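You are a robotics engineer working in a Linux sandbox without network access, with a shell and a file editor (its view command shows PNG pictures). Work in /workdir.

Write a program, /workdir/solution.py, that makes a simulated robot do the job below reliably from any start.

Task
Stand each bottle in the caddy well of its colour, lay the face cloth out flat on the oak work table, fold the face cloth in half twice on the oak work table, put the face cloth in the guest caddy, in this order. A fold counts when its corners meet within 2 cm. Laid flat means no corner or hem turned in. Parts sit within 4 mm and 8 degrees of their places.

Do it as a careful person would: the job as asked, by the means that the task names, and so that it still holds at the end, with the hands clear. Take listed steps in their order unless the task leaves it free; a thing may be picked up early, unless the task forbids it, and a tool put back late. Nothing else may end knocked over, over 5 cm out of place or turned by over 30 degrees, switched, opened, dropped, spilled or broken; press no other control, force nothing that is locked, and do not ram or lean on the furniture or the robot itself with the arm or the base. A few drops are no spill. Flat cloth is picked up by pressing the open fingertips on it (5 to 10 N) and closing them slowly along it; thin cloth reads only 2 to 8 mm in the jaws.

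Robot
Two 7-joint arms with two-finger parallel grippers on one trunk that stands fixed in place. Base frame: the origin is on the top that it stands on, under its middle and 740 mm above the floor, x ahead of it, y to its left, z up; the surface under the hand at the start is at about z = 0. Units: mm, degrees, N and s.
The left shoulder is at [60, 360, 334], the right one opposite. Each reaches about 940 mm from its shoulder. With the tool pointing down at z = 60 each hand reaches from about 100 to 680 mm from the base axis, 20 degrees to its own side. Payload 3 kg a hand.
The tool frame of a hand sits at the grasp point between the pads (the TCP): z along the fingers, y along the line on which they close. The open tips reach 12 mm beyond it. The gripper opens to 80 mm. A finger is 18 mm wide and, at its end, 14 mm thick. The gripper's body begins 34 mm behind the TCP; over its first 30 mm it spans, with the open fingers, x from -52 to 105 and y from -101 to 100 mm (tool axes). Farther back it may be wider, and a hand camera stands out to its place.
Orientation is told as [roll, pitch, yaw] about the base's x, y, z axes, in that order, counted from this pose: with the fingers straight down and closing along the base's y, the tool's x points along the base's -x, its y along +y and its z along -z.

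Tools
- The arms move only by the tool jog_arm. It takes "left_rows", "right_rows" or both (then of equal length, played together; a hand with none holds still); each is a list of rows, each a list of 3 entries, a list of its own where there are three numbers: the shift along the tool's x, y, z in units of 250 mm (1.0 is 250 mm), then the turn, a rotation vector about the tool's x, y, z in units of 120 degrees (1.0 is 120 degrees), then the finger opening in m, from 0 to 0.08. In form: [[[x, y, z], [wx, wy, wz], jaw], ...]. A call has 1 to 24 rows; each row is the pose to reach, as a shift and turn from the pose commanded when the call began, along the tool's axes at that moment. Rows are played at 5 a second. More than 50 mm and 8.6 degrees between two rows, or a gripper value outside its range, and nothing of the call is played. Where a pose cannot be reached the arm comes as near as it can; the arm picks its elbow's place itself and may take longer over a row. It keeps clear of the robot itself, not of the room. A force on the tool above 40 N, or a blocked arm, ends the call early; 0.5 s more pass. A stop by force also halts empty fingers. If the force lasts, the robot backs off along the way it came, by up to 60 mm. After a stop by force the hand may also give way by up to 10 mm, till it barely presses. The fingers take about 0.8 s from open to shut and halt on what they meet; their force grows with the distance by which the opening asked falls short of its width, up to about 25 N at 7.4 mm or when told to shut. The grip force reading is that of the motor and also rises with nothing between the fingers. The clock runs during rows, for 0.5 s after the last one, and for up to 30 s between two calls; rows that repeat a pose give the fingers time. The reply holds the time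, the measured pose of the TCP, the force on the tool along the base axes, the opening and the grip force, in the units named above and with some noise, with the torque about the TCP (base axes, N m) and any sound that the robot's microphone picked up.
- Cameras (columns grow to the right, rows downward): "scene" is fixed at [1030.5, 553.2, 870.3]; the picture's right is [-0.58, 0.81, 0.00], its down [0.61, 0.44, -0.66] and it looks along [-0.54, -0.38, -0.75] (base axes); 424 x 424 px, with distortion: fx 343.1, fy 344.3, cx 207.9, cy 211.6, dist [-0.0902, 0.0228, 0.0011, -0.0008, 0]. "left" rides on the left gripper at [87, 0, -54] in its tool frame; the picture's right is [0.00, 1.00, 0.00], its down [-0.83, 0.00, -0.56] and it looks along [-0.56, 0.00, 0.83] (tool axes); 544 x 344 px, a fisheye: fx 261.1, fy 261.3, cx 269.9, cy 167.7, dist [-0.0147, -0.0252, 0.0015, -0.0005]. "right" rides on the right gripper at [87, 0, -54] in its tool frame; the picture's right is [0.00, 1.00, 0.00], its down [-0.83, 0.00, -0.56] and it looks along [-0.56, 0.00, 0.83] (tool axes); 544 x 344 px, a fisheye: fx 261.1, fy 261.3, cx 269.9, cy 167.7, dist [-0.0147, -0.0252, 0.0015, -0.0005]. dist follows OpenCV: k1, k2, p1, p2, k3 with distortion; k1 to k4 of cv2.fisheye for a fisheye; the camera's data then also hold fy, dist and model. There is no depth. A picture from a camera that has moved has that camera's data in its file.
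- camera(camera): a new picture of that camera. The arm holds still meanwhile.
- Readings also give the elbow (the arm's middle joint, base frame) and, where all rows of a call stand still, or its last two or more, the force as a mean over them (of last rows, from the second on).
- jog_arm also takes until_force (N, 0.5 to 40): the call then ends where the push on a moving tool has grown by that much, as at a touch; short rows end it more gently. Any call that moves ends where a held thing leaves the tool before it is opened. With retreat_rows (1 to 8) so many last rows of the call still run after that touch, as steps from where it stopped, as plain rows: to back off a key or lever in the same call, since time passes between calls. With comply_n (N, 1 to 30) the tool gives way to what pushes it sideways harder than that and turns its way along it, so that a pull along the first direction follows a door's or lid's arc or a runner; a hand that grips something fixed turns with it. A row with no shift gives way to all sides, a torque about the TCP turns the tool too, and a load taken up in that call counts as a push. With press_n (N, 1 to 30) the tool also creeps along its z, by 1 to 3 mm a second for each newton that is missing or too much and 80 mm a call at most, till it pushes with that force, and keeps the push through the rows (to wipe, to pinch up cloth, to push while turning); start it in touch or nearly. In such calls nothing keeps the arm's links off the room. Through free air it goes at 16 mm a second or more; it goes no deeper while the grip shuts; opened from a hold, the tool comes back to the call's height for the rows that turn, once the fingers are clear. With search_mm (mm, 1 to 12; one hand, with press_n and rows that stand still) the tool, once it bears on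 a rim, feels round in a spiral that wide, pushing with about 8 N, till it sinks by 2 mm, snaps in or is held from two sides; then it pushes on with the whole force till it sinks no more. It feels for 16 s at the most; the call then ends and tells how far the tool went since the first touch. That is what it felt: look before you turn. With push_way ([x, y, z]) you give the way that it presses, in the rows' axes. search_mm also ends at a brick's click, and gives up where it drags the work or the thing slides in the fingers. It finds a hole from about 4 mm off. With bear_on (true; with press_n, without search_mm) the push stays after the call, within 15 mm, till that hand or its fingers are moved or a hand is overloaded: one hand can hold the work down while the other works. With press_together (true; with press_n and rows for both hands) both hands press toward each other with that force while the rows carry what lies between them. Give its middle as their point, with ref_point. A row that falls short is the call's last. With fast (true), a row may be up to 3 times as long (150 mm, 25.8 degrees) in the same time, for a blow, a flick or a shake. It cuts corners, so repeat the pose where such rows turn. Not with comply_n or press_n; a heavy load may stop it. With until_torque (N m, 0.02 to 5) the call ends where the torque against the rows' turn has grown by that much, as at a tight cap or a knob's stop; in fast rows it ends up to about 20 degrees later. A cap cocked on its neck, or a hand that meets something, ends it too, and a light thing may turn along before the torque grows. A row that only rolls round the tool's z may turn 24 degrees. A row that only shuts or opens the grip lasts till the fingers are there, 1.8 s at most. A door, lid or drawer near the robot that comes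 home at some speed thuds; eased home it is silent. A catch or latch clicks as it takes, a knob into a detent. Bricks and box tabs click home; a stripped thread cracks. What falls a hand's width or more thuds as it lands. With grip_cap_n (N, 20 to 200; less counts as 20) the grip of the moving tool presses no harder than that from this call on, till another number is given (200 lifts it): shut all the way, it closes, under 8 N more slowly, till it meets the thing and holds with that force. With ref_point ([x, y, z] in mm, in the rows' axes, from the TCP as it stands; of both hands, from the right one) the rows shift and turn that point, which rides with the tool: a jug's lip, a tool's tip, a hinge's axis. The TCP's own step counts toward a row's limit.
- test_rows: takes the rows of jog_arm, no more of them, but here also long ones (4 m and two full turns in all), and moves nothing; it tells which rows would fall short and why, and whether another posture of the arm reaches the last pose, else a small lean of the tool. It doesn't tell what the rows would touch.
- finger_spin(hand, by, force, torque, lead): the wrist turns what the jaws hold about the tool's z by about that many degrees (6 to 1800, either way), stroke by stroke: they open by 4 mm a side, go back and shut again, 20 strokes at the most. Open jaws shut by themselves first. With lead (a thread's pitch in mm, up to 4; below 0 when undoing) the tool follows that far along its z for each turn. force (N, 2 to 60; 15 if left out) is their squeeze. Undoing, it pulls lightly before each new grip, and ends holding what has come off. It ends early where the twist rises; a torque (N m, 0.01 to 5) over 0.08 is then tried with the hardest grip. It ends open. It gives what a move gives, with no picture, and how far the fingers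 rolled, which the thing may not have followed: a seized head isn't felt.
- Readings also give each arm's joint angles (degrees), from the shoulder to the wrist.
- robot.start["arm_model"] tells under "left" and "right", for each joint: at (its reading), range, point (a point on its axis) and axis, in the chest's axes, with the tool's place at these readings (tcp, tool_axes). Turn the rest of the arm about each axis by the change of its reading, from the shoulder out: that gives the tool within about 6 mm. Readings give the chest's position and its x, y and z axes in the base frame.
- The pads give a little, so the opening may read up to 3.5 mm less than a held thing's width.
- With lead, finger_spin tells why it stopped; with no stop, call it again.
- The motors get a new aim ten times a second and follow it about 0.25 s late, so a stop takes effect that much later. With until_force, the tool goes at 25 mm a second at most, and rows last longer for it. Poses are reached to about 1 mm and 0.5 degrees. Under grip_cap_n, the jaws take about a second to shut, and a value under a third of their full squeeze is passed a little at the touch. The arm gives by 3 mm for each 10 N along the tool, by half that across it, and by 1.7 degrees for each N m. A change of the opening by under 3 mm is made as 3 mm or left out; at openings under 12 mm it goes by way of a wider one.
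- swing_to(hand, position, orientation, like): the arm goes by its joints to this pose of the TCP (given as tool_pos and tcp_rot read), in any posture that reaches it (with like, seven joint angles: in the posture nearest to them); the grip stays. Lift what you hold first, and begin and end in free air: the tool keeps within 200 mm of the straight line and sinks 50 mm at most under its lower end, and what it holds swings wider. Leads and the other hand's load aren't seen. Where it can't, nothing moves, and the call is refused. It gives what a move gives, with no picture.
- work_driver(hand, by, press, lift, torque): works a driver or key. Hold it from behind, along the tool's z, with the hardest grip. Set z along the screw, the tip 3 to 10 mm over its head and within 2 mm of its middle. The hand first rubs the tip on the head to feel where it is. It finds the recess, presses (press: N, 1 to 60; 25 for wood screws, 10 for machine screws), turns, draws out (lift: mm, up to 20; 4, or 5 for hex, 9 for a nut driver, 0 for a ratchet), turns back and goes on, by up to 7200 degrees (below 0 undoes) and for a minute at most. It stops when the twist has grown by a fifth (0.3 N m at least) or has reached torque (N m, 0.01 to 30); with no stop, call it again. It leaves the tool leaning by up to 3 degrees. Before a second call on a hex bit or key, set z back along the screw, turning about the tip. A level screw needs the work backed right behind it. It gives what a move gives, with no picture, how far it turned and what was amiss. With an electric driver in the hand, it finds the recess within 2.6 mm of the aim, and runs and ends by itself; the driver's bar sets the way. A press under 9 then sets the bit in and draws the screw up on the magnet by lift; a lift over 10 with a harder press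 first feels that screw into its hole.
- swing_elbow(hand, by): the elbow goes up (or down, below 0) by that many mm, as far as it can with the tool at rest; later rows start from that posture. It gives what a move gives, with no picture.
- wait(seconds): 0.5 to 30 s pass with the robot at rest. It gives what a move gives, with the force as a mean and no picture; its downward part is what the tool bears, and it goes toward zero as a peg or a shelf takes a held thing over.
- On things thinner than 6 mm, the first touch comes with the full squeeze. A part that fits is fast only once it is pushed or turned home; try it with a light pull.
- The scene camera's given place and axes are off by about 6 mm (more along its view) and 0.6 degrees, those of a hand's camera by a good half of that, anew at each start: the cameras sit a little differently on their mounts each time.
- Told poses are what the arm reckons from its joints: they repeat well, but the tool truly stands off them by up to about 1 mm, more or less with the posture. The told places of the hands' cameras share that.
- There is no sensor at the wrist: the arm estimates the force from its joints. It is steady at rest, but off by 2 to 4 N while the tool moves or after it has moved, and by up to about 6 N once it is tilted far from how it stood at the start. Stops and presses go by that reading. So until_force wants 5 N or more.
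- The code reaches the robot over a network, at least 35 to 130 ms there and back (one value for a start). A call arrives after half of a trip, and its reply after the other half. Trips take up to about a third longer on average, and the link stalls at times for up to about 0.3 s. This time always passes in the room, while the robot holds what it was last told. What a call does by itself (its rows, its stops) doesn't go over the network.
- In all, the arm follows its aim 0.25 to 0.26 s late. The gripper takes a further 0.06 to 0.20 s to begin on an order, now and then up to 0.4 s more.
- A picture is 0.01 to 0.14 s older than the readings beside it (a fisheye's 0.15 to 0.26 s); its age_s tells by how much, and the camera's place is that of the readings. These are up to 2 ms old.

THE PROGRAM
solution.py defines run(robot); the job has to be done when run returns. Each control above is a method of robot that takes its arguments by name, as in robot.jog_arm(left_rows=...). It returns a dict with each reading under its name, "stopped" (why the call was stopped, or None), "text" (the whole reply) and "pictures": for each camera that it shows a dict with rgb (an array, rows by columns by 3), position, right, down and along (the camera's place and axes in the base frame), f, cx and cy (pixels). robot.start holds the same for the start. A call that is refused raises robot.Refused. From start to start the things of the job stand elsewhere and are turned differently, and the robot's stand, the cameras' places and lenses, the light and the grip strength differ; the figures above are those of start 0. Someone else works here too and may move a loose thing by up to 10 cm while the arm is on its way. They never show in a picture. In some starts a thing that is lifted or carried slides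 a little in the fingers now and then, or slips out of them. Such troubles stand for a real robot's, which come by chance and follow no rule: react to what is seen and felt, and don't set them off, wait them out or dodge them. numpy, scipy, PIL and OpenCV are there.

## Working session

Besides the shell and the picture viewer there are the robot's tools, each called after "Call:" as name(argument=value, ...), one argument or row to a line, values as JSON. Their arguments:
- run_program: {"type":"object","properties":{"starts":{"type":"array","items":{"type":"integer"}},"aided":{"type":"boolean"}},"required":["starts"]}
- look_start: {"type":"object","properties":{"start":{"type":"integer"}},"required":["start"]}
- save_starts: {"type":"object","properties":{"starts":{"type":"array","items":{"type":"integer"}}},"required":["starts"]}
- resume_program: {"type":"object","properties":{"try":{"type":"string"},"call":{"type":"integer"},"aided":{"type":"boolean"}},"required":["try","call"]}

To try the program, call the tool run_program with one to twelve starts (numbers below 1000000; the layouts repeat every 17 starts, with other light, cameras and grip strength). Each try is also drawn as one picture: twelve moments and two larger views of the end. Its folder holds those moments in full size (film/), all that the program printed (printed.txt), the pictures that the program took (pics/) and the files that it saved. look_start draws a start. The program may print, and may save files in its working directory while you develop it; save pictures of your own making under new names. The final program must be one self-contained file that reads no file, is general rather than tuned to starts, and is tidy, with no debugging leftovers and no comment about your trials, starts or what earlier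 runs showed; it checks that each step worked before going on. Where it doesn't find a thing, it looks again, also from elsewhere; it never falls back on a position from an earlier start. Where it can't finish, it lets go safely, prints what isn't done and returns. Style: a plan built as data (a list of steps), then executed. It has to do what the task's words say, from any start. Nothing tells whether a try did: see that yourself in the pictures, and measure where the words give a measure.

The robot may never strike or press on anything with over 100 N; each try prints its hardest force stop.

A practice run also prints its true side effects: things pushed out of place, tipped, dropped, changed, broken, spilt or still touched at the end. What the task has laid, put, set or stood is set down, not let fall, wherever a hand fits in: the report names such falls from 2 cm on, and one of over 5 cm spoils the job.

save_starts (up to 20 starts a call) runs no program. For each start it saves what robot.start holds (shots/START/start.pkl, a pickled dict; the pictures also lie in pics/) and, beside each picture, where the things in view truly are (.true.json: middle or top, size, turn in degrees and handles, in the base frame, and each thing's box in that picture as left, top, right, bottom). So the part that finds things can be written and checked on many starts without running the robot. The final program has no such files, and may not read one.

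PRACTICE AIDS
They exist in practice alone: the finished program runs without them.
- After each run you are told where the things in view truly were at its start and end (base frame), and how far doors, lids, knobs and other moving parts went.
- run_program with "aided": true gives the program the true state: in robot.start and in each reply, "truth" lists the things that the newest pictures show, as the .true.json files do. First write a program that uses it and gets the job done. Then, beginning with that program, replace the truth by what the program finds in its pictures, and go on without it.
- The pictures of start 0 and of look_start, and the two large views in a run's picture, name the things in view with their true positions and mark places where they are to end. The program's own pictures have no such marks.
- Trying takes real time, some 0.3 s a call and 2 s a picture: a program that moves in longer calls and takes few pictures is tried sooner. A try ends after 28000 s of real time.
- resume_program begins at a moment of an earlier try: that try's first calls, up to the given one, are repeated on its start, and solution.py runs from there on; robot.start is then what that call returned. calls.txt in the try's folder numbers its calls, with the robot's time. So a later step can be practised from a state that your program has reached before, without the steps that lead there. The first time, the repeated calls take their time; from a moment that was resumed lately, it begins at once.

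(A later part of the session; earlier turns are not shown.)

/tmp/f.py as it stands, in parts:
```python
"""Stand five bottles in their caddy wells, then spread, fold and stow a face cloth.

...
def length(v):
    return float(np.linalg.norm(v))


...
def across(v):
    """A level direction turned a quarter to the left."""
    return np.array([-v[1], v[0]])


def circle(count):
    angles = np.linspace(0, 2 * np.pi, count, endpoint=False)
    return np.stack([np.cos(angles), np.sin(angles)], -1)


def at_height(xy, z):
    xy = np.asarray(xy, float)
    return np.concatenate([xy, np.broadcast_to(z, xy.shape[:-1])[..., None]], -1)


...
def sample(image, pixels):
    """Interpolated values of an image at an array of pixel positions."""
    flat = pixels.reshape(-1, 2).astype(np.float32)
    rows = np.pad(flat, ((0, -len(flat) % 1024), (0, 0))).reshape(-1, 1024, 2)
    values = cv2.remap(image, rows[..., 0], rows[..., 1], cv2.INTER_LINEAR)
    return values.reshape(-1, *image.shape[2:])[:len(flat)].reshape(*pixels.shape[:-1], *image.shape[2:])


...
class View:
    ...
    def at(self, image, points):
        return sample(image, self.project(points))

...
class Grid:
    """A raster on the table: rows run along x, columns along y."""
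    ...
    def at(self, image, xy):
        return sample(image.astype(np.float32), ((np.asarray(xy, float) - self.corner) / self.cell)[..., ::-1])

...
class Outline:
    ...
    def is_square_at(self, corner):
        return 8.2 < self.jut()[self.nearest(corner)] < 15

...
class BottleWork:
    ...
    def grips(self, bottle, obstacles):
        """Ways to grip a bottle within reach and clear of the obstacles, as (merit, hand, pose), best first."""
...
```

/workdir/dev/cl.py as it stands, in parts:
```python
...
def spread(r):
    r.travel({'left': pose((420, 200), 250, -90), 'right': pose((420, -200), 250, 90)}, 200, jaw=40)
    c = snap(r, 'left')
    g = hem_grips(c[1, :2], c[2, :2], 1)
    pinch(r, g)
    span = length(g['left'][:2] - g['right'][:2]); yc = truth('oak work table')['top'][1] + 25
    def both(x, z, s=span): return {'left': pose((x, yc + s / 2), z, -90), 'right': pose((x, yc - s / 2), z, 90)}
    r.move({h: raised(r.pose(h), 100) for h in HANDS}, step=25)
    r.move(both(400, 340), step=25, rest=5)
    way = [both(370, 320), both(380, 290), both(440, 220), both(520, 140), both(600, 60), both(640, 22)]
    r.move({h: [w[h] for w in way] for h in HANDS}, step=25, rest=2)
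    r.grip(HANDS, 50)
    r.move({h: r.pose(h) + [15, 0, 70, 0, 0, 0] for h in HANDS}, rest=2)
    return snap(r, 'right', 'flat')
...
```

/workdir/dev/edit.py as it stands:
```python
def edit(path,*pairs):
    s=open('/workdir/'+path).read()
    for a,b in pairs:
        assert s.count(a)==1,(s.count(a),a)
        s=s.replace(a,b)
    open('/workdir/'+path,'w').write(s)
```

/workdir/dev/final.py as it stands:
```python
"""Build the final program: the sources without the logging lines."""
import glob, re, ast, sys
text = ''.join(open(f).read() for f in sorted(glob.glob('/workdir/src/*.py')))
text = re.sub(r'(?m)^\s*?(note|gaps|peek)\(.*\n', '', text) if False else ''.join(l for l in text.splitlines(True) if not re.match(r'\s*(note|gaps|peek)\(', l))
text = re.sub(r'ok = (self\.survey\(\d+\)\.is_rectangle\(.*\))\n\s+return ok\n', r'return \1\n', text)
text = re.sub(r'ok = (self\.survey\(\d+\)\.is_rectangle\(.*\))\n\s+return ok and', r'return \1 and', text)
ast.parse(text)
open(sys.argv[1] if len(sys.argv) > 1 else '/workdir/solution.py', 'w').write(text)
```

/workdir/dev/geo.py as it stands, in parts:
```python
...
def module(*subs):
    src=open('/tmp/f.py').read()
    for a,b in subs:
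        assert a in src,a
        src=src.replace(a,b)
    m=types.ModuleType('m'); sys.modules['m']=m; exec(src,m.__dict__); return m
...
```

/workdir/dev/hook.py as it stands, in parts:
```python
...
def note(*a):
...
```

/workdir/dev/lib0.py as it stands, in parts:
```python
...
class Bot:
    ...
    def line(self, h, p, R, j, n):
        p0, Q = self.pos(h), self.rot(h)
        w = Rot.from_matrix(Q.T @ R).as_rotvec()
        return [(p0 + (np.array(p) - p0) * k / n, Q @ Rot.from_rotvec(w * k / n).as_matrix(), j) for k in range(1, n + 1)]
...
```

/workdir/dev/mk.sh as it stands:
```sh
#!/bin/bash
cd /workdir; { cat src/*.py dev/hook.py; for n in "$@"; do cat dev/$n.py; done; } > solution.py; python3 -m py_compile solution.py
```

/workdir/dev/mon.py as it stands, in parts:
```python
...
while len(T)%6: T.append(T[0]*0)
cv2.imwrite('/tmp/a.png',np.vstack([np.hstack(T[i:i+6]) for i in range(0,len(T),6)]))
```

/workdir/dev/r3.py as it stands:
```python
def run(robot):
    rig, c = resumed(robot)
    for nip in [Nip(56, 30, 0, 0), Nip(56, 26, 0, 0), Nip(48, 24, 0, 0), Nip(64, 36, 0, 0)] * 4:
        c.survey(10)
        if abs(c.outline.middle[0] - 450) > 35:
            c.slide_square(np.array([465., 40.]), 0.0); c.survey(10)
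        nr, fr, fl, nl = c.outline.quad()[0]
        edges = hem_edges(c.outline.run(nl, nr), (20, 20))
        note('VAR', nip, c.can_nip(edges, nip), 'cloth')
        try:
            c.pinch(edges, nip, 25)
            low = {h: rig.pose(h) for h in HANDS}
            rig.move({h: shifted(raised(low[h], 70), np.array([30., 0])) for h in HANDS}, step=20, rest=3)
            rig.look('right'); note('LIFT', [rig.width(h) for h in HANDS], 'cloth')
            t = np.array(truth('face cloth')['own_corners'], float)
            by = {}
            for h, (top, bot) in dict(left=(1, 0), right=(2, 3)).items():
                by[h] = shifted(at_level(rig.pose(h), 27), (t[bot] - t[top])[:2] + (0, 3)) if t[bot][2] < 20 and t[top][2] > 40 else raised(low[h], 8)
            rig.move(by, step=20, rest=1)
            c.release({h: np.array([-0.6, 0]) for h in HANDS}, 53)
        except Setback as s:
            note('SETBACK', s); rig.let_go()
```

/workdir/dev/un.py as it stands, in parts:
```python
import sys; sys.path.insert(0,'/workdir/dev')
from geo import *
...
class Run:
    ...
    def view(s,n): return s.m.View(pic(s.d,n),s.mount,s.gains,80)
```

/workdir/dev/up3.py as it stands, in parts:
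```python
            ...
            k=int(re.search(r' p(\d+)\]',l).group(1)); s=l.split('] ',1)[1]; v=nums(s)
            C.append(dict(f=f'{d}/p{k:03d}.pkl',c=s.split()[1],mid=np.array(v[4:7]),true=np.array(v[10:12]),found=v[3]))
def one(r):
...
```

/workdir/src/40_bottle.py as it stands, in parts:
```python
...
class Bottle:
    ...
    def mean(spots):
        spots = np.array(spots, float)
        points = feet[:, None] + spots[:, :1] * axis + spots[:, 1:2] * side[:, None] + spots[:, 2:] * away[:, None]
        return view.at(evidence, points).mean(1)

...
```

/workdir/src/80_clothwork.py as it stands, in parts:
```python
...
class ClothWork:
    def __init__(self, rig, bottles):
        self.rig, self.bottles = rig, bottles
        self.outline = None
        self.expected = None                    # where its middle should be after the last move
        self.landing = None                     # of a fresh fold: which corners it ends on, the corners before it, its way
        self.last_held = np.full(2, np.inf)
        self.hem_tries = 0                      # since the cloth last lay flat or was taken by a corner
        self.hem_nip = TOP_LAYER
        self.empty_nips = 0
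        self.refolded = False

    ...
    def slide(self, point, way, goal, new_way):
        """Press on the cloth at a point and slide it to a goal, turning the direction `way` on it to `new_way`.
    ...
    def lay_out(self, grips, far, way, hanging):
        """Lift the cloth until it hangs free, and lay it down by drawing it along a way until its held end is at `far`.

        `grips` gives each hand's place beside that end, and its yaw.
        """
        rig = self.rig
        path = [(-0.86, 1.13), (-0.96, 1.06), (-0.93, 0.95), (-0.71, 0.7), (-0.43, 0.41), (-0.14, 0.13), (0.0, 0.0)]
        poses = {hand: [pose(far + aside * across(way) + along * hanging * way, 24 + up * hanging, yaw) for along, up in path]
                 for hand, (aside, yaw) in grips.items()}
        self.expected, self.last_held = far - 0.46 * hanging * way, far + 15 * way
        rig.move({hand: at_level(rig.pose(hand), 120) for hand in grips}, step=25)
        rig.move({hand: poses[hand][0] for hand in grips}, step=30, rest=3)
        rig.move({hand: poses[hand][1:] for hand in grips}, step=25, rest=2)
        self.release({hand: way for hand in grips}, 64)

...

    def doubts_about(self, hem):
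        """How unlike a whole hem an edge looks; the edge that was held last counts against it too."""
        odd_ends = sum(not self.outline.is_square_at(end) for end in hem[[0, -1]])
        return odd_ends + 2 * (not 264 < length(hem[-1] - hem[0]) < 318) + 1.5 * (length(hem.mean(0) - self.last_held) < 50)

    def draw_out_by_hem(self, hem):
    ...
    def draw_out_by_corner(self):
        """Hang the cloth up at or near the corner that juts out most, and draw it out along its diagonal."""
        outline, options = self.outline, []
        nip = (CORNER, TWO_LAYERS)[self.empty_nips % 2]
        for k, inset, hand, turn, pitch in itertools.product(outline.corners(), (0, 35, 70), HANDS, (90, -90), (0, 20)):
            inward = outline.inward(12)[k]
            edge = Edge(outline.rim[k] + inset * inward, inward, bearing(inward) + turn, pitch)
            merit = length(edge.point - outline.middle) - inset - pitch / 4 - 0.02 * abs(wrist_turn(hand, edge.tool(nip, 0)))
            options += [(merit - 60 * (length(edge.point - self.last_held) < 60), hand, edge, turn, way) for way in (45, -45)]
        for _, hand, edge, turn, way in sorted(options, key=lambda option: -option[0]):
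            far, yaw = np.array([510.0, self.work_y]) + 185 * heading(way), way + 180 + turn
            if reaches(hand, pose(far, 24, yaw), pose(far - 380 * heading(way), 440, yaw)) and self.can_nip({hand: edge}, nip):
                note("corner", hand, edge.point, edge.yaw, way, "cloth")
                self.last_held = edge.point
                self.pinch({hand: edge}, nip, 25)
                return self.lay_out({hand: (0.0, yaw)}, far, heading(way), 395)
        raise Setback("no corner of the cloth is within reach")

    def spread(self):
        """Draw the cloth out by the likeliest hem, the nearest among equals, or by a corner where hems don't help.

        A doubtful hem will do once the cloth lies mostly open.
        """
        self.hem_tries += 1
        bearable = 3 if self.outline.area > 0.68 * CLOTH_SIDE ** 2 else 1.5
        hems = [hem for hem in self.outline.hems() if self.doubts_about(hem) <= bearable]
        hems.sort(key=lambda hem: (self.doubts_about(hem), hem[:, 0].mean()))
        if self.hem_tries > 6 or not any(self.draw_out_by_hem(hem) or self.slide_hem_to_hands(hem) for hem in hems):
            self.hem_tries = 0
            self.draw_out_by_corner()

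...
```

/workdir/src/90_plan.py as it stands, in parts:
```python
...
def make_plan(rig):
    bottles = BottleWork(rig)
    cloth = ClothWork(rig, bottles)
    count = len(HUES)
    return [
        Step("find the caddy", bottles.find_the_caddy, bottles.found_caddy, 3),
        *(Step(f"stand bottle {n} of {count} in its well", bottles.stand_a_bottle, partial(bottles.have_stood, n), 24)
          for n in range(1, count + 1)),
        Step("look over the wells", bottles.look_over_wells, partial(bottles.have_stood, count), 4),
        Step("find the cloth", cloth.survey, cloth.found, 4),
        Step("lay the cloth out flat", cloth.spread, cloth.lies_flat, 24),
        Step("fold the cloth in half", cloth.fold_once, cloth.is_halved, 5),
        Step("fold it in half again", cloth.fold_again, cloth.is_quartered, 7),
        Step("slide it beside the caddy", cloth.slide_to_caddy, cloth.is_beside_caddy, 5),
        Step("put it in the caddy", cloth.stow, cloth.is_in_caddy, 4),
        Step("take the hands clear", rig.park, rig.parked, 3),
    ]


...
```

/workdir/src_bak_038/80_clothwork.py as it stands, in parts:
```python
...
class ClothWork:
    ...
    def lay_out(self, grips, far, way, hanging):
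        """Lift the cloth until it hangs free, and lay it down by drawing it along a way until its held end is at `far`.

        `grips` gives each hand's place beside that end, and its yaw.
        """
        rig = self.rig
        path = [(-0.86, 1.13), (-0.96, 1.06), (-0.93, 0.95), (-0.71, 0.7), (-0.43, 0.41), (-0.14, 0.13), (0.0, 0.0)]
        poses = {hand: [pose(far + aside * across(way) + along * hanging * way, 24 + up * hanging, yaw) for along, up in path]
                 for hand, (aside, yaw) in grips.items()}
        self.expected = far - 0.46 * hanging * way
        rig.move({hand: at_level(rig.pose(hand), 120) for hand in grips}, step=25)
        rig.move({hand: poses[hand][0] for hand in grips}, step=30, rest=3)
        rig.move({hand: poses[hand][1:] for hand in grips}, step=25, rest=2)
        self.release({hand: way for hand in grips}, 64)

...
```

```bash
cd /workdir; cat > dev/f1g.py <<'E'
import sys,glob,re,numpy as np
np.set_printoptions(precision=0,suppress=True,linewidth=200)
nums=lambda s:[float(x) for x in re.findall(r'-?\d+\.?\d*',s)]
for pre in sys.argv[1:]:
  for d in sorted(glob.glob(f'/workdir/runs/{pre}_*')):
    L=open(d+'/log.txt').read().splitlines(); Q=[]; w=None; nips=[]; oh=None
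    for l in L:
        s=l.split('] ',1)[-1]
        if s.startswith('quad') and 'TRUE' in s:
            v=nums(s); Q.append(dict(c=np.array(v[:8]).reshape(4,2),s=np.array(v[8:12]),mis=v[12],t=np.array(v[13:25]).reshape(4,3),p=re.search(r' p(\d+)\]',l).group(1)))
        if s.startswith('nip'): nips.append(nums(s)[1::2])
        if s.startswith('overhang'): oh=nums(s)[0]
        if s.startswith('FOLD1') and len(Q)>1 and Q[-2]['s'].min()>270:
            a,b=Q[-2],Q[-1]; ix=[int(np.linalg.norm(a['t'][:,:2]-c,axis=1).argmin()) for c in a['c']]  # nr fr fl nl
            t0,t1=a['t'][ix],b['t'][ix]
            print(d[-3:],'p'+a['p'],ix,'L',(t1[2]-t1[3])[:2],'R',(t1[1]-t1[0])[:2],'oh',oh,'| far err L',(t0[2,:2]-a['c'][2]),'z',t0[2,2],'R',(t0[1,:2]-a['c'][1]),'z',t0[1,2],'| drag',(t1[3]-t0[3])[0],(t1[0]-t0[0])[0],'sides',a['s'],'skew',(a['c'][2]+a['c'][1]-a['c'][0]-a['c'][3])[1]//2,nips[-2:]); oh=None
E
python3 dev/f1g.py 048 041
```

```text
301 p14 [3, 2, 1, 0] L [1. 3.] R [-3. 12.] oh 4.22 | far err L [ 0. -2.] z 9.0 R [ 2. -1.] z 3.0 | drag 0.0 4.0 sides [299. 298. 294. 301.] skew -4.0 [[8.2, 3.4], [4.8, 6.7]]
301 p23 [1, 0, 3, 2] L [5. 5.] R [-7. 11.] oh 5.69 | far err L [ 1. -2.] z 6.0 R [-1.  0.] z 3.0 | drag -5.0 6.0 sides [297. 300. 299. 304.] skew 3.0 [[5.3, 3.8], [5.3, 5.3]]
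301 p28 [1, 0, 3, 2] L [-1.  9.] R [-14.  10.] oh 7.86 | far err L [ 2. -2.] z 3.0 R [-2.  2.] z 3.0 | drag -3.0 11.0 sides [298. 300. 300. 304.] skew -4.0 [[5.8, 4.6], [7.0, 7.2]]
302 p10 [3, 2, 1, 0] L [-4. 10.] R [-6. 12.] oh 8.91 | far err L [ 2. -0.] z 6.0 R [2. 2.] z 3.0 | drag 0.0 5.0 sides [297. 300. 297. 301.] skew -6.0 [[9.3, 7.6], [7.5, 6.8]]
302 p15 [3, 2, 1, 0] L [-12.   4.] R [-8.  8.] oh 10.91 | far err L [ 2. -1.] z 3.0 R [ 2. -1.] z 3.0 | drag 1.0 1.0 sides [297. 296. 298. 301.] skew 5.0 [[8.4, 7.9], [7.5, 6.5]]
303 p8 [3, 2, 1, 0] L [-1.  5.] R [-3. 14.] oh 3.29 | far err L [-1. -2.] z 6.0 R [2. 2.] z 3.0 | drag -2.0 5.0 sides [298. 303. 295. 299.] skew -14.0 [[6.2, 4.7], [6.2, 6.2]]
303 p17 [1, 0, 3, 2] L [2. 7.] R [-12.   9.] oh 7.89 | far err L [-0. -1.] z 7.0 R [-5.  2.] z 6.0 | drag -1.0 7.0 sides [298. 295. 302. 304.] skew 4.0 [[7.0, 6.6], [6.2, 5.5]]
303 p22 [1, 0, 3, 2] L [-6.  4.] R [-27.   9.] oh 29.75 | far err L [ 1. -2.] z 3.0 R [-2.  2.] z 10.0 | drag 1.0 -2.0 sides [292. 298. 300. 302.] skew 4.0 [[6.6, 7.0], [6.6, 7.8]]
304 p14 [3, 2, 1, 0] L [0. 3.] R [-2. 10.] oh 3.15 | far err L [-6. -2.] z 14.0 R [-1. -3.] z 5.0 | drag -3.0 2.0 sides [300. 295. 298. 301.] skew -15.0 [[5.5, 4.6], [7.3, 3.6]]
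304 p19 [3, 2, 1, 0] L [2. 6.] R [-5.  9.] oh 4.13 | far err L [-1. -7.] z 12.0 R [-2. -2.] z 3.0 | drag -1.0 5.0 sides [298. 299. 295. 303.] skew -3.0 [[3.6, 6.7], [7.3, 5.9]]
305 p8 [3, 2, 1, 0] L [3. 7.] R [-5. 14.] oh 6.45 | far err L [-3. -0.] z 9.0 R [2. 2.] z 3.0 | drag -7.0 8.0 sides [299. 301. 294. 301.] skew -13.0 [[8.7, 4.7], [7.4, 5.9]]
305 p19 [1, 0, 3, 2] L [-12.   2.] R [-20.   1.] oh 25.63 | far err L [-2. -0.] z 8.0 R [1. 5.] z -6.0 | drag -1.0 -5.0 sides [293. 296. 301. 304.] skew 40.0 [[7.8, 4.0], [6.2, 2.8]]
305 p24 [1, 0, 3, 2] L [-2. 11.] R [-11.  14.] oh None | far err L [ 1. -2.] z 4.0 R [-3.  1.] z 3.0 | drag -8.0 9.0 sides [300. 292. 299. 304.] skew -1.0 [[7.1, 6.5], [6.5, 7.1]]
306 p8 [3, 2, 1, 0] L [1. 5.] R [-2. 14.] oh 3.48 | far err L [ 0. -1.] z 7.0 R [3. 1.] z 3.0 | drag -2.0 4.0 sides [299. 301. 296. 298.] skew -11.0 [[3.8, 5.2], [7.4, 3.8]]
306 p13 [3, 2, 1, 0] L [2. 8.] R [-7. 15.] oh 10.3 | far err L [-2. -3.] z 11.0 R [-4.  3.] z 4.0 | drag -8.0 7.0 sides [302. 296. 299. 302.] skew 2.0 [[7.4, 7.4], [2.8, 3.8]]
307 p10 [3, 2, 1, 0] L [1. 9.] R [-3. 13.] oh 3.6 | far err L [-2. -1.] z 9.0 R [1. 2.] z 3.0 | drag -4.0 4.0 sides [299. 302. 297. 302.] skew -4.0 [[10.3, 6.8], [8.6, 5.9]]
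307 p19 [1, 0, 3, 2] L [-3.  9.] R [-8. 10.] oh 7.48 | far err L [-8. -8.] z 20.0 R [-1. -0.] z 5.0 | drag 1.0 5.0 sides [300. 300. 297. 304.] skew -18.0 [[6.3, 3.2], [8.3, 6.5]]
307 p24 [1, 0, 3, 2] L [-6.  9.] R [-14.  13.] oh 8.32 | far err L [-2. -2.] z 12.0 R [-1.  0.] z 4.0 | drag -2.0 11.0 sides [296. 299. 299. 303.] skew -3.0 [[8.5, 2.9], [6.1, 4.3]]
346 p29 [3, 2, 1, 0] L [0. 5.] R [-2. 12.] oh 3.01 | far err L [-4. -2.] z 10.0 R [0. 3.] z 3.0 | drag 1.0 3.0 sides [298. 303. 298. 300.] skew -7.0 [[6.4, 7.6], [7.8, 4.0]]
350 p28 [3, 2, 1, 0] L [-1.  5.] R [-2. 12.] oh 3.82 | far err L [-1. -2.] z 8.0 R [1. 2.] z 3.0 | drag 1.0 2.0 sides [298. 302. 298. 300.] skew -8.0 [[7.7, 7.7], [5.5, 4.2]]
352 p33 [3, 2, 1, 0] L [-2.  4.] R [-5. 11.] oh 7.91 | far err L [-1. -3.] z 7.0 R [2. 0.] z 3.0 | drag -2.0 2.0 sides [298. 302. 298. 299.] skew -9.0 [[7.6, 7.6], [8.6, 5.9]]
353 p28 [3, 2, 1, 0] L [3. 7.] R [-5. 13.] oh 5.22 | far err L [-2. -2.] z 7.0 R [2. 2.] z 3.0 | drag 0.0 4.0 sides [299. 302. 298. 300.] skew -9.0 [[4.1, 6.7], [3.0, 4.1]]
354 p31 [3, 2, 1, 0] L [-2.  6.] R [-12.  10.] oh 7.26 | far err L [-1. -2.] z 6.0 R [1. 2.] z 3.0 | drag 4.0 5.0 sides [297. 302. 298. 300.] skew -15.0 [[6.0, 3.1], [2.9, 3.6]]
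355 p27 [3, 2, 1, 0] L [-1.  3.] R [ 0. 10.] oh 1.87 | far err L [-2. -3.] z 7.0 R [-1.  1.] z 3.0 | drag 0.0 2.0 sides [300. 301. 299. 300.] skew -12.0 [[7.2, 7.8], [8.3, 6.1]]
356 p26 [3, 2, 1, 0] L [1. 6.] R [-3. 12.] oh 5.03 | far err L [-2. -3.] z 10.0 R [1. 0.] z 3.0 | drag -2.0 3.0 sides [299. 304. 297. 299.] skew -8.0 [[11.6, 7.2], [6.6, 6.0]]
357 p27 [3, 2, 1, 0] L [0. 6.] R [-3. 13.] oh 3.92 | far err L [-1. -3.] z 6.0 R [2. 0.] z 3.0 | drag 4.0 2.0 sides [298. 301. 296. 298.] skew -14.0 [[6.7, 6.3], [3.4, 4.8]]
358 p27 [3, 2, 1, 0] L [-2.  1.] R [-7. 10.] oh 12.76 | far err L [-1. -2.] z 6.0 R [1. 1.] z 3.0 | drag 3.0 -5.0 sides [299. 301. 297. 299.] skew -10.0 [[4.1, 6.1], [2.9, 6.5]]
359 p28 [3, 2, 1, 0] L [3. 5.] R [-4. 14.] oh 6.78 | far err L [-0. -2.] z 6.0 R [2. 1.] z 3.0 | drag 2.0 3.0 sides [298. 301. 297. 300.] skew -11.0 [[6.3, 6.6], [2.9, 6.6]]
360 p34 [3, 2, 1, 0] L [-1.  1.] R [0. 9.] oh 2.08 | far err L [-2. -3.] z 10.0 R [-0.  0.] z 3.0 | drag 0.0 3.0 sides [299. 303. 299. 299.] skew -13.0 [[4.3, 2.9], [7.0, 6.0]]
```

```bash
cd /workdir; cat > dev/mon2.py <<'E'
import sys,re,cv2,numpy as np
d=sys.argv[1]; lo=int(sys.argv[2]); hi=int(sys.argv[3])
sys.path.insert(0,'/workdir/dev'); from geo import *
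m=module(); T=[]; L=open(d+'/log.txt').read().splitlines()
for k in range(lo,hi+1):
    try: v,p,t=view(m,f'{d}/p{k:03d}.pkl')
    except Exception: continue
    if p['position'][2]<300: continue
    yc=[x for x in t if x['name']=='oak work table'][0]['top'][1]
    g=m.Grid((230,760,yc-230,yc+300),2.0); im=v.at(p['rgb'].astype(np.float32),m.at_height(g.xy,6.0)).astype(np.uint8).copy()
    px=lambda q:(int((q[1]-g.corner[1])/2),int((q[0]-g.corner[0])/2))
    for x in t:
        if 'own_corners' in x and x['name']=='face cloth':
            for i,c in enumerate(x['own_corners']): cv2.putText(im,str(i),px(c),0,0.45,(255,255,0),1); cv2.circle(im,px(c),2,(255,255,0),-1)
    ls=[l.split('] ',1)[1] for l in L if f' p{k}]' in l]; act=[s for s in ls if s.startswith(('hem','corner','slide'))]
    if act:
        s=act[-1]; n=nums(s)
        if s.startswith('hem'): cv2.line(im,px(n[:2]),px(n[2:4]),(255,0,0),1)
        else: cv2.circle(im,px(n[:2]),5,(255,0,0) if s[0]=='c' else (0,0,255),2)
    cv2.putText(im,f'{k}',(3,14),0,0.5,(255,255,255),1); T.append(im)
while len(T)%6: T.append(T[0]*0)
cv2.imwrite('/tmp/a.png',np.vstack([np.hstack(T[i:i+6]) for i in range(0,len(T),6)])[:,:,::-1])
E
python3 dev/final.py /tmp/f.py; python3 dev/mon2.py runs/048_start306 16 70
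```

```text
(no output)
```

View /tmp/a.png

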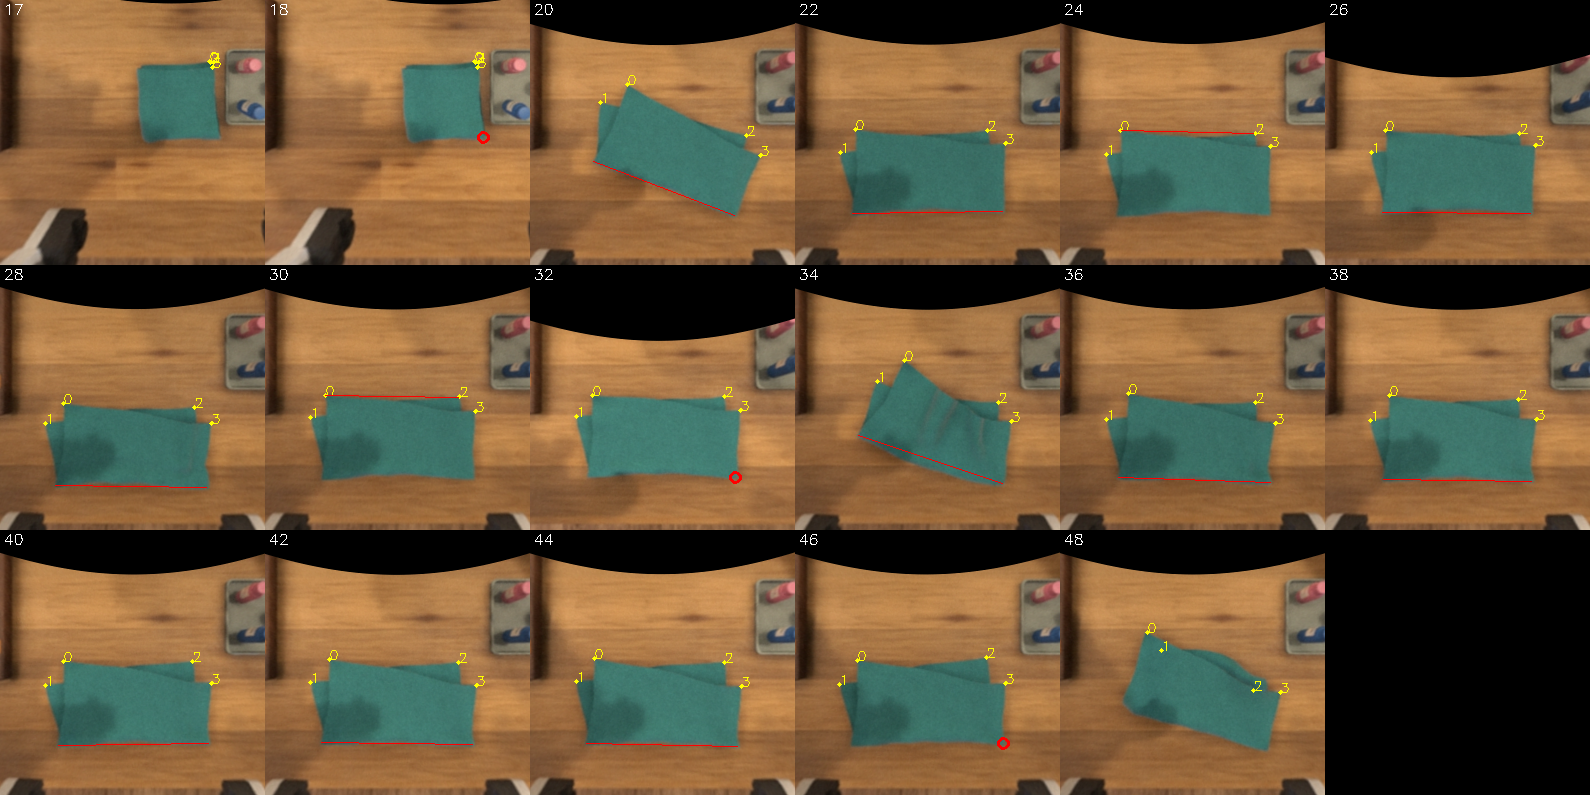

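```bash
cd /workdir; python3 - <<'E'
import sys; sys.path.insert(0,'dev')
from edit import edit
edit('src/80_clothwork.py',
('''        self.last_held = np.full(2, np.inf)
''','''        self.last_held = []                     # where the hands held it last
'''),
('''        self.expected, self.last_held = far - 0.46 * hanging * way, far + 15 * way
''','''        self.expected = far - 0.46 * hanging * way
        self.last_held = [far + aside * across(way) + 15 * way for aside, _ in grips.values()]
'''),
('''    def doubts_about(self, hem):
        """How unlike a whole hem an edge looks; the edge that was held last counts against it too."""
        odd_ends = sum(not self.outline.is_square_at(end) for end in hem[[0, -1]])
        return odd_ends + 2 * (not 264 < length(hem[-1] - hem[0]) < 318) + 1.5 * (length(hem.mean(0) - self.last_held) < 50)
''','''    def was_held_at(self, point):
        return any(length(point - held) < 60 for held in self.last_held)

    def doubts_about(self, hem):
        """How unlike a whole hem an edge looks; having just been held counts against it too."""
        ends = hem[[0, -1]]
        odd_ends = sum(not self.outline.is_square_at(end) for end in ends)
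        return odd_ends + 2 * (not 264 < length(ends[1] - ends[0]) < 318) + 2 * all(map(self.was_held_at, ends))
'''),
('''merit - 60 * (length(edge.point - self.last_held) < 60), hand''','''merit - 60 * self.was_held_at(edge.point), hand'''),
('''                self.last_held = edge.point
''','''                self.last_held = [edge.point]
'''),
('''** 2 else 1.5''','''** 2 else 1'''))
edit('src/90_plan.py',('''cloth.lies_flat, 24)''','''cloth.lies_flat, 36)'''),('''cloth.is_halved, 5)''','''cloth.is_halved, 8)'''),('''cloth.is_quartered, 7)''','''cloth.is_quartered, 8)'''))
E
cat > dev/d2.py <<'E'

_q = ClothWork.is_quartered; _nq = [0]
def _q2(self):
    ok = _q(self)
    if ok and _nq[0] < 2:
        _nq[0] += 1; note('FAULT'); self.spoilt = True
    return ok and not getattr(self, 'spoilt', False)
_sp = ClothWork.spread
def _sp2(self):
    self.spoilt = False; note('SPREAD'); return _sp(self)
ClothWork.is_quartered, ClothWork.spread = _q2, _sp2
E
cat > dev/sq.sh <<'E'
for d in runs/$1_*; do echo; echo $d; grep -h "FAULT\|FOLD\|STOWED\|SETBACK\|\] nip\|\] slide\|\] corner\|Error" $d/log.txt | cut -d']' -f2- | sed -E 's/ slide.*/ sl/; s/ corner.*/ cor/; s/\([0-9.]+, ([0-9.]+)\)/\1/g; s/ nip / /; s/FOLD1 \[(.*)\] \[(.*)\] \|/F1(\1;\2)/; s/FOLD2.*\] ([0-9]+) \|/F2=\1/; s/STOWED.*\] ([0-9]+) \| (True|False).*/S=\1 \2/; s/SETBACK.*(slipped|nothing|stopped|moved|reach|missed|well|slid|make out|was seen).*/!\1/; s/ +/ /g' | tr '\n' ' ' | sed 's/FAULT/\n   FAULT/g; s/ \+/ /g'; done; echo
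E
chmod +x dev/sq.sh; dev/mk.sh d2
```

```text
(no output)
```

Call:
run_program(
  starts=[310,311,312,313,314,315,316,317],
  aided=true,
)

```text
start 310: the program ran to its end; ended at 1079 s after 459 calls; force stops 1, the hardest at 40 N; side effects: none; picture: runs/049_start310/film.png
truly, at the start (base frame, mm): after sun bottle middle [363.0, 275.0, 44.0], turned -102.0 degrees; bath foam bottle middle [443.0, 155.0, 44.0], turned -93.0 degrees; hand wash bottle middle [462.0, 366.0, 39.0], turned -20.0 degrees; bath salts bottle middle [363.0, 155.0, 37.0], turned -75.0 degrees; shampoo bottle middle [403.0, 215.0, 44.0], turned -66.0 degrees; face cloth middle [411.0, -97.0, 12.0], its own corners [[455.0, 22.0, 3.0], [367.0, 68.0, 3.0], [332.0, -218.0, 10.0], [455.0, -262.0, 3.0]], 43% lying open; oak work table top [353.0, -100.0, 0.0], turned -90.0 degrees; guest caddy top [340.0, -425.0, 5.0], turned -90.0 degrees; guest caddy middle [378.0, -425.0, 14.0], turned -90.0 degrees; toiletries tray middle [403.0, 215.0, 6.0], turned -90.0 degrees; yellow t-shirt middle [641.0, -471.0, 32.0], its own corners (two of the hem, then the upper outer ends) [[562.0, -476.0, 1.0], [634.0, -467.0, 1.0], [690.0, -569.0, 1.0], [586.0, -394.0, 1.0]], the middle of its top edge [725.0, -493.0, 5.0], 20% lying open; clock case tray middle [553.0, -190.0, -180.0], turned -90.0 degrees
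truly, at the end (base frame, mm): after sun bottle middle [496.0, -338.0, 44.0], turned -102.0 degrees; bath foam bottle middle [496.0, -381.0, 44.0], turned -94.0 degrees; hand wash bottle middle [497.0, -424.0, 44.0], turned -52.0 degrees; bath salts bottle middle [497.0, -469.0, 37.0], turned -75.0 degrees; shampoo bottle middle [496.0, -513.0, 44.0], turned -66.0 degrees; face cloth middle [344.0, -424.0, 19.0], its own corners [[271.0, -344.0, 21.0], [277.0, -358.0, 30.0], [285.0, -354.0, 8.0], [274.0, -352.0, 15.0]], 24% lying open; oak work table top [353.0, -100.0, 0.0], turned -90.0 degrees; guest caddy top [340.0, -425.0, 5.0], turned -90.0 degrees; guest caddy middle [378.0, -425.0, 14.0], turned -90.0 degrees; yellow t-shirt middle [641.0, -471.0, 32.0], its own corners (two of the hem, then the upper outer ends) [[562.0, -476.0, 1.0], [634.0, -467.0, 1.0], [690.0, -569.0, 1.0], [586.0, -394.0, 1.0]], the middle of its top edge [725.0, -493.0, 5.0], 20% lying open
lay the cloth out flat: the fingers closed on nothing
lay the cloth out flat: the fingers closed on nothing
lay the cloth out flat: the fingers closed on nothing
The job is done.

start 311: the program ran to its end; ended at 1624 s after 666 calls; force stops 1, the hardest at 40 N; side effects: none; picture: runs/049_start311/film.png
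truly, at the start (base frame, mm): after sun bottle middle [370.0, 324.0, 44.0], turned -102.0 degrees; bath foam bottle middle [451.0, 205.0, 44.0], turned -93.0 degrees; hand wash bottle middle [440.0, 419.0, 39.0], turned 127.0 degrees; bath salts bottle middle [371.0, 204.0, 37.0], turned -75.0 degrees; shampoo bottle middle [411.0, 265.0, 44.0], turned -66.0 degrees; face cloth middle [344.0, -18.0, 12.0], its own corners [[411.0, 89.0, 3.0], [333.0, 152.0, 3.0], [242.0, -121.0, 10.0], [354.0, -189.0, 3.0]], 43% lying open; oak work table top [353.0, -50.0, 0.0], turned -90.0 degrees; guest caddy top [341.0, -375.0, 5.0], turned -90.0 degrees; toiletries tray middle [411.0, 265.0, 6.0], turned -90.0 degrees; yellow t-shirt middle [641.0, -421.0, 32.0], its own corners (two of the hem, then the upper outer ends) [[562.0, -425.0, 1.0], [634.0, -417.0, 1.0], [690.0, -519.0, 1.0], [586.0, -344.0, 1.0]], the middle of its top edge [725.0, -443.0, 5.0], 20% lying open; guest caddy middle [378.0, -375.0, 14.0], turned -90.0 degrees
truly, at the end (base frame, mm): after sun bottle middle [496.0, -287.0, 44.0], turned -101.0 degrees; bath foam bottle middle [497.0, -332.0, 44.0], turned -93.0 degrees; hand wash bottle middle [497.0, -374.0, 44.0], turned 85.0 degrees; bath salts bottle middle [496.0, -420.0, 37.0], turned -75.0 degrees; shampoo bottle middle [496.0, -463.0, 44.0], turned -65.0 degrees; face cloth middle [435.0, -13.0, 7.0], its own corners [[342.0, 139.0, 4.0], [357.0, -152.0, 15.0], [377.0, -166.0, 3.0], [375.0, 134.0, 3.0]], 52% lying open; oak work table top [353.0, -50.0, 0.0], turned -90.0 degrees; guest caddy top [341.0, -375.0, 5.0], turned -90.0 degrees; toiletries tray middle [402.0, 266.0, 6.0], turned -91.0 degrees
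lay the cloth out flat: it slipped out of the fingers
lay the cloth out flat: it slipped out of the fingers
Stopped: no success with: lay the cloth out flat. Not done: lay the cloth out flat; fold the cloth in half; fold it in half again; slide it beside the caddy; put it in the caddy; take the hands clear.

start 312: the program ran to its end; ended at 1666 s after 679 calls; force stops 1, the hardest at 40 N; side effects: none; picture: runs/049_start312/film.png
truly, at the start (base frame, mm): after sun bottle middle [363.0, 325.0, 44.0], turned -102.0 degrees; bath foam bottle middle [443.0, 205.0, 44.0], turned -93.0 degrees; hand wash bottle middle [492.0, 422.0, 39.0], turned -167.0 degrees; bath salts bottle middle [363.0, 205.0, 37.0], turned -75.0 degrees; shampoo bottle middle [403.0, 265.0, 44.0], turned -66.0 degrees; face cloth middle [376.0, -90.0, 12.0], its own corners [[428.0, 26.0, 3.0], [343.0, 78.0, 3.0], [289.0, -205.0, 10.0], [402.0, -256.0, 6.0]], 42% lying open; oak work table top [353.0, -50.0, 0.0], turned -90.0 degrees; toiletries tray middle [403.0, 265.0, 6.0], turned -90.0 degrees; yellow t-shirt middle [641.0, -421.0, 32.0], its own corners (two of the hem, then the upper outer ends) [[562.0, -425.0, 1.0], [634.0, -417.0, 1.0], [690.0, -519.0, 1.0], [586.0, -344.0, 1.0]], the middle of its top edge [725.0, -443.0, 5.0], 20% lying open; guest caddy middle [378.0, -375.0, 14.0], turned -90.0 degrees
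truly, at the end (base frame, mm): after sun bottle middle [496.0, -287.0, 44.0], turned -102.0 degrees; bath foam bottle middle [496.0, -332.0, 44.0], turned -93.0 degrees; hand wash bottle middle [496.0, -374.0, 44.0], turned 153.0 degrees; bath salts bottle middle [496.0, -419.0, 37.0], turned -75.0 degrees; shampoo bottle middle [496.0, -462.0, 44.0], turned -66.0 degrees; face cloth middle [522.0, -15.0, 7.0], its own corners [[523.0, -66.0, 3.0], [665.0, -166.0, 7.0], [533.0, -3.0, 3.0], [371.0, 128.0, 3.0]], 76% lying open; oak work table top [353.0, -50.0, 0.0], turned -90.0 degrees; guest caddy top [341.0, -375.0, 5.0], turned -90.0 degrees; toiletries tray middle [702.0, 200.0, 6.0], turned -135.0 degrees
lay the cloth out flat: the fingers closed on nothing
lay the cloth out flat: the fingers closed on nothing
lay the cloth out flat: the fingers closed on nothing
lay the cloth out flat: the fingers closed on nothing
lay the cloth out flat: it slipped out of the fingers
Stopped: no success with: lay the cloth out flat. Not done: lay the cloth out flat; fold the cloth in half; fold it in half again; slide it beside the caddy; put it in the caddy; take the hands clear.

start 313: the program ran to its end; ended at 1837 s after 749 calls; force stops 0; side effects: none; picture: runs/049_start313/film.png
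truly, at the start (base frame, mm): after sun bottle middle [313.0, 275.0, 44.0], turned -102.0 degrees; bath foam bottle middle [393.0, 155.0, 44.0], turned -93.0 degrees; hand wash bottle middle [385.0, 368.0, 39.0], turned 127.0 degrees; bath salts bottle middle [313.0, 155.0, 37.0], turned -75.0 degrees; shampoo bottle middle [353.0, 215.0, 44.0], turned -66.0 degrees; face cloth middle [338.0, -141.0, 12.0], its own corners [[389.0, -24.0, 3.0], [303.0, 26.0, 3.0], [252.0, -257.0, 10.0], [365.0, -306.0, 6.0]], 42% lying open; oak work table top [303.0, -100.0, 0.0], turned -90.0 degrees; guest caddy top [290.0, -425.0, 5.0], turned -90.0 degrees; toiletries tray middle [353.0, 215.0, 6.0], turned -90.0 degrees
truly, at the end (base frame, mm): after sun bottle middle [446.0, -337.0, 44.0], turned -109.0 degrees; bath foam bottle middle [447.0, -382.0, 44.0], turned -93.0 degrees; hand wash bottle middle [447.0, -424.0, 44.0], turned -40.0 degrees; bath salts bottle middle [446.0, -469.0, 37.0], turned -78.0 degrees; shampoo bottle middle [447.0, -513.0, 44.0], turned -65.0 degrees; face cloth middle [296.0, -424.0, 19.0], its own corners [[224.0, -354.0, 13.0], [231.0, -354.0, 8.0], [222.0, -363.0, 26.0], [230.0, -350.0, 18.0]], 27% lying open; oak work table top [303.0, -100.0, 0.0], turned -90.0 degrees; guest caddy top [291.0, -425.0, 5.0], turned -90.0 degrees; guest caddy middle [328.0, -425.0, 14.0], turned -90.0 degrees; yellow t-shirt middle [591.0, -471.0, 32.0], its own corners (two of the hem, then the upper outer ends) [[512.0, -475.0, 1.0], [584.0, -467.0, 1.0], [640.0, -569.0, 1.0], [536.0, -394.0, 1.0]], the middle of its top edge [675.0, -493.0, 5.0], 20% lying open
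stand bottle 4 of 5 in its well: it slipped out of the fingers
stand bottle 4 of 5 in its well: it slipped out of the fingers
lay the cloth out flat: the fingers closed on nothing
lay the cloth out flat: it slipped out of the fingers
lay the cloth out flat: it slipped out of the fingers
lay the cloth out flat: it slipped out of the fingers
lay the cloth out flat: a hand was stopped on its way
The job is done.

start 314: the program ran to its end; ended at 898 s after 390 calls; force stops 1, the hardest at 40 N; side effects: none; picture: runs/049_start314/film.png
truly, at the start (base frame, mm): after sun bottle middle [381.0, 284.0, 44.0], turned -106.0 degrees; bath foam bottle middle [452.0, 158.0, 44.0], turned -97.0 degrees; hand wash bottle middle [438.0, 284.0, 44.0], turned 102.0 degrees; bath salts bottle middle [373.0, 164.0, 37.0], turned -79.0 degrees; shampoo bottle middle [417.0, 221.0, 44.0], turned -70.0 degrees; face cloth middle [378.0, -86.0, 12.0], its own corners [[429.0, 29.0, 3.0], [344.0, 81.0, 4.0], [292.0, -203.0, 10.0], [412.0, -254.0, 3.0]], 43% lying open; oak work table top [353.0, -100.0, 0.0], turned -90.0 degrees; guest caddy top [341.0, -425.0, 5.0], turned -90.0 degrees; toiletries tray middle [417.0, 221.0, 6.0], turned -94.0 degrees; yellow t-shirt middle [641.0, -471.0, 32.0], its own corners (two of the hem, then the upper outer ends) [[562.0, -475.0, 1.0], [634.0, -467.0, 1.0], [690.0, -569.0, 1.0], [586.0, -394.0, 1.0]], the middle of its top edge [725.0, -493.0, 5.0], 20% lying open; guest caddy middle [378.0, -425.0, 14.0], turned -90.0 degrees
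truly, at the end (base frame, mm): after sun bottle middle [497.0, -337.0, 44.0], turned -66.0 degrees; bath foam bottle middle [496.0, -381.0, 44.0], turned -97.0 degrees; hand wash bottle middle [496.0, -425.0, 44.0], turned 102.0 degrees; bath salts bottle middle [496.0, -470.0, 37.0], turned -81.0 degrees; shampoo bottle middle [496.0, -514.0, 44.0], turned -70.0 degrees; face cloth middle [339.0, -422.0, 19.0], its own corners [[266.0, -351.0, 8.0], [277.0, -346.0, 15.0], [268.0, -353.0, 21.0], [266.0, -361.0, 32.0]], 25% lying open; oak work table top [353.0, -100.0, 0.0], turned -90.0 degrees; guest caddy top [341.0, -425.0, 5.0], turned -90.0 degrees; guest caddy middle [378.0, -425.0, 14.0], turned -90.0 degrees; yellow t-shirt middle [641.0, -471.0, 32.0], its own corners (two of the hem, then the upper outer ends) [[562.0, -475.0, 1.0], [634.0, -467.0, 1.0], [690.0, -569.0, 1.0], [586.0, -394.0, 1.0]], the middle of its top edge [725.0, -493.0, 5.0], 20% lying open
lay the cloth out flat: the fingers closed on nothing
lay the cloth out flat: the fingers closed on nothing
lay the cloth out flat: the fingers closed on nothing
lay the cloth out flat: the fingers closed on nothing
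The job is done.

start 315: the program ran to its end; ended at 1678 s after 696 calls; force stops 0; side effects: none; picture: runs/049_start315/film.png
truly, at the start (base frame, mm): after sun bottle middle [313.0, 275.0, 44.0], turned -102.0 degrees; bath foam bottle middle [393.0, 155.0, 44.0], turned -93.0 degrees; hand wash bottle middle [454.0, 292.0, 39.0], turned 46.0 degrees; bath salts bottle middle [313.0, 155.0, 37.0], turned -75.0 degrees; shampoo bottle middle [353.0, 215.0, 44.0], turned -66.0 degrees; face cloth middle [322.0, -113.0, 12.0], its own corners [[381.0, -1.0, 3.0], [299.0, 56.0, 4.0], [228.0, -224.0, 10.0], [345.0, -283.0, 3.0]], 43% lying open; oak work table top [303.0, -100.0, 0.0], turned -90.0 degrees; guest caddy top [291.0, -425.0, 5.0], turned -90.0 degrees; toiletries tray middle [353.0, 215.0, 6.0], turned -90.0 degrees
truly, at the end (base frame, mm): after sun bottle middle [446.0, -337.0, 44.0], turned -102.0 degrees; bath foam bottle middle [446.0, -381.0, 44.0], turned -93.0 degrees; hand wash bottle middle [446.0, -425.0, 44.0], turned 46.0 degrees; bath salts bottle middle [446.0, -469.0, 37.0], turned -75.0 degrees; shampoo bottle middle [446.0, -513.0, 44.0], turned -66.0 degrees; face cloth middle [510.0, -80.0, 13.0], its own corners [[661.0, 69.0, 26.0], [518.0, -42.0, 3.0], [434.0, -177.0, 6.0], [519.0, -114.0, 3.0]], 40% lying open; oak work table top [303.0, -100.0, 0.0], turned -90.0 degrees; guest caddy top [291.0, -425.0, 5.0], turned -90.0 degrees; toiletries tray middle [361.0, 198.0, 6.0], turned -91.0 degrees
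lay the cloth out flat: the fingers closed on nothing
lay the cloth out flat: the fingers closed on nothing
lay the cloth out flat: the fingers closed on nothing
Stopped: no success with: lay the cloth out flat. Not done: lay the cloth out flat; fold the cloth in half; fold it in half again; slide it beside the caddy; put it in the caddy; take the hands clear.

start 316: the program ran to its end; ended at 970 s after 424 calls; force stops 0; side effects: none; picture: runs/049_start316/film.png
truly, at the start (base frame, mm): after sun bottle middle [320.0, 273.0, 44.0], turned -98.0 degrees; bath foam bottle middle [408.0, 158.0, 44.0], turned -89.0 degrees; hand wash bottle middle [403.0, 367.0, 39.0], turned -107.0 degrees; bath salts bottle middle [328.0, 153.0, 37.0], turned -71.0 degrees; shampoo bottle middle [364.0, 215.0, 44.0], turned -62.0 degrees; face cloth middle [323.0, -108.0, 12.0], its own corners [[375.0, 8.0, 3.0], [290.0, 60.0, 3.0], [236.0, -223.0, 10.0], [356.0, -275.0, 3.0]], 43% lying open; oak work table top [303.0, -100.0, 0.0], turned -90.0 degrees; guest caddy top [290.0, -425.0, 5.0], turned -90.0 degrees; toiletries tray middle [364.0, 215.0, 6.0], turned -86.0 degrees
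truly, at the end (base frame, mm): after sun bottle middle [445.0, -334.0, 44.0], turned -99.0 degrees; bath foam bottle middle [445.0, -377.0, 44.0], turned -89.0 degrees; hand wash bottle middle [444.0, -421.0, 44.0], turned -152.0 degrees; bath salts bottle middle [446.0, -465.0, 37.0], turned -103.0 degrees; shampoo bottle middle [446.0, -509.0, 44.0], turned -63.0 degrees; face cloth middle [290.0, -415.0, 19.0], its own corners [[214.0, -345.0, 20.0], [222.0, -352.0, 34.0], [223.0, -353.0, 8.0], [216.0, -349.0, 14.0]], 25% lying open; oak work table top [303.0, -100.0, 0.0], turned -90.0 degrees; guest caddy top [290.0, -422.0, 5.0], turned -90.0 degrees; guest caddy middle [327.0, -422.0, 14.0], turned -90.0 degrees; yellow t-shirt middle [591.0, -471.0, 32.0], its own corners (two of the hem, then the upper outer ends) [[512.0, -476.0, 1.0], [584.0, -467.0, 1.0], [640.0, -569.0, 1.0], [536.0, -394.0, 1.0]], the middle of its top edge [675.0, -493.0, 5.0], 20% lying open
stand bottle 1 of 5 in its well: it slipped out of the fingers
lay the cloth out flat: the fingers closed on nothing
The job is done.

start 317: the program ran to its end; ended at 821 s after 363 calls; force stops 0; side effects: none; picture: runs/049_start317/film.png
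truly, at the start (base frame, mm): after sun bottle middle [313.0, 375.0, 44.0], turned -102.0 degrees; bath foam bottle middle [393.0, 255.0, 44.0], turned -93.0 degrees; hand wash bottle middle [382.0, 469.0, 39.0], turned 18.0 degrees; bath salts bottle middle [313.0, 255.0, 37.0], turned -75.0 degrees; shampoo bottle middle [353.0, 315.0, 44.0], turned -66.0 degrees; face cloth middle [311.0, -40.0, 12.0], its own corners [[367.0, 74.0, 3.0], [284.0, 128.0, 3.0], [222.0, -153.0, 10.0], [330.0, -206.0, 8.0]], 42% lying open; oak work table top [303.0, 0.0, 0.0], turned -90.0 degrees; guest caddy top [290.0, -325.0, 5.0], turned -90.0 degrees; toiletries tray middle [353.0, 315.0, 6.0], turned -90.0 degrees
truly, at the end (base frame, mm): after sun bottle middle [445.0, -237.0, 44.0], turned -115.0 degrees; bath foam bottle middle [446.0, -281.0, 44.0], turned -93.0 degrees; hand wash bottle middle [446.0, -325.0, 44.0], turned -32.0 degrees; bath salts bottle middle [446.0, -370.0, 37.0], turned -75.0 degrees; shampoo bottle middle [446.0, -414.0, 44.0], turned -66.0 degrees; face cloth middle [292.0, -323.0, 20.0], its own corners [[215.0, -252.0, 17.0], [222.0, -258.0, 33.0], [228.0, -254.0, 8.0], [220.0, -260.0, 9.0]], 24% lying open; oak work table top [303.0, 0.0, 0.0], turned -90.0 degrees; guest caddy top [290.0, -325.0, 5.0], turned -90.0 degrees; yellow t-shirt middle [591.0, -371.0, 32.0], its own corners (two of the hem, then the upper outer ends) [[512.0, -376.0, 1.0], [584.0, -367.0, 1.0], [640.0, -469.0, 1.0], [536.0, -294.0, 1.0]], the middle of its top edge [675.0, -393.0, 5.0], 20% lying open; guest caddy middle [328.0, -325.0, 14.0], turned -90.0 degrees; toiletries tray middle [353.0, 315.0, 6.0], turned -90.0 degrees
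The job is done.
```

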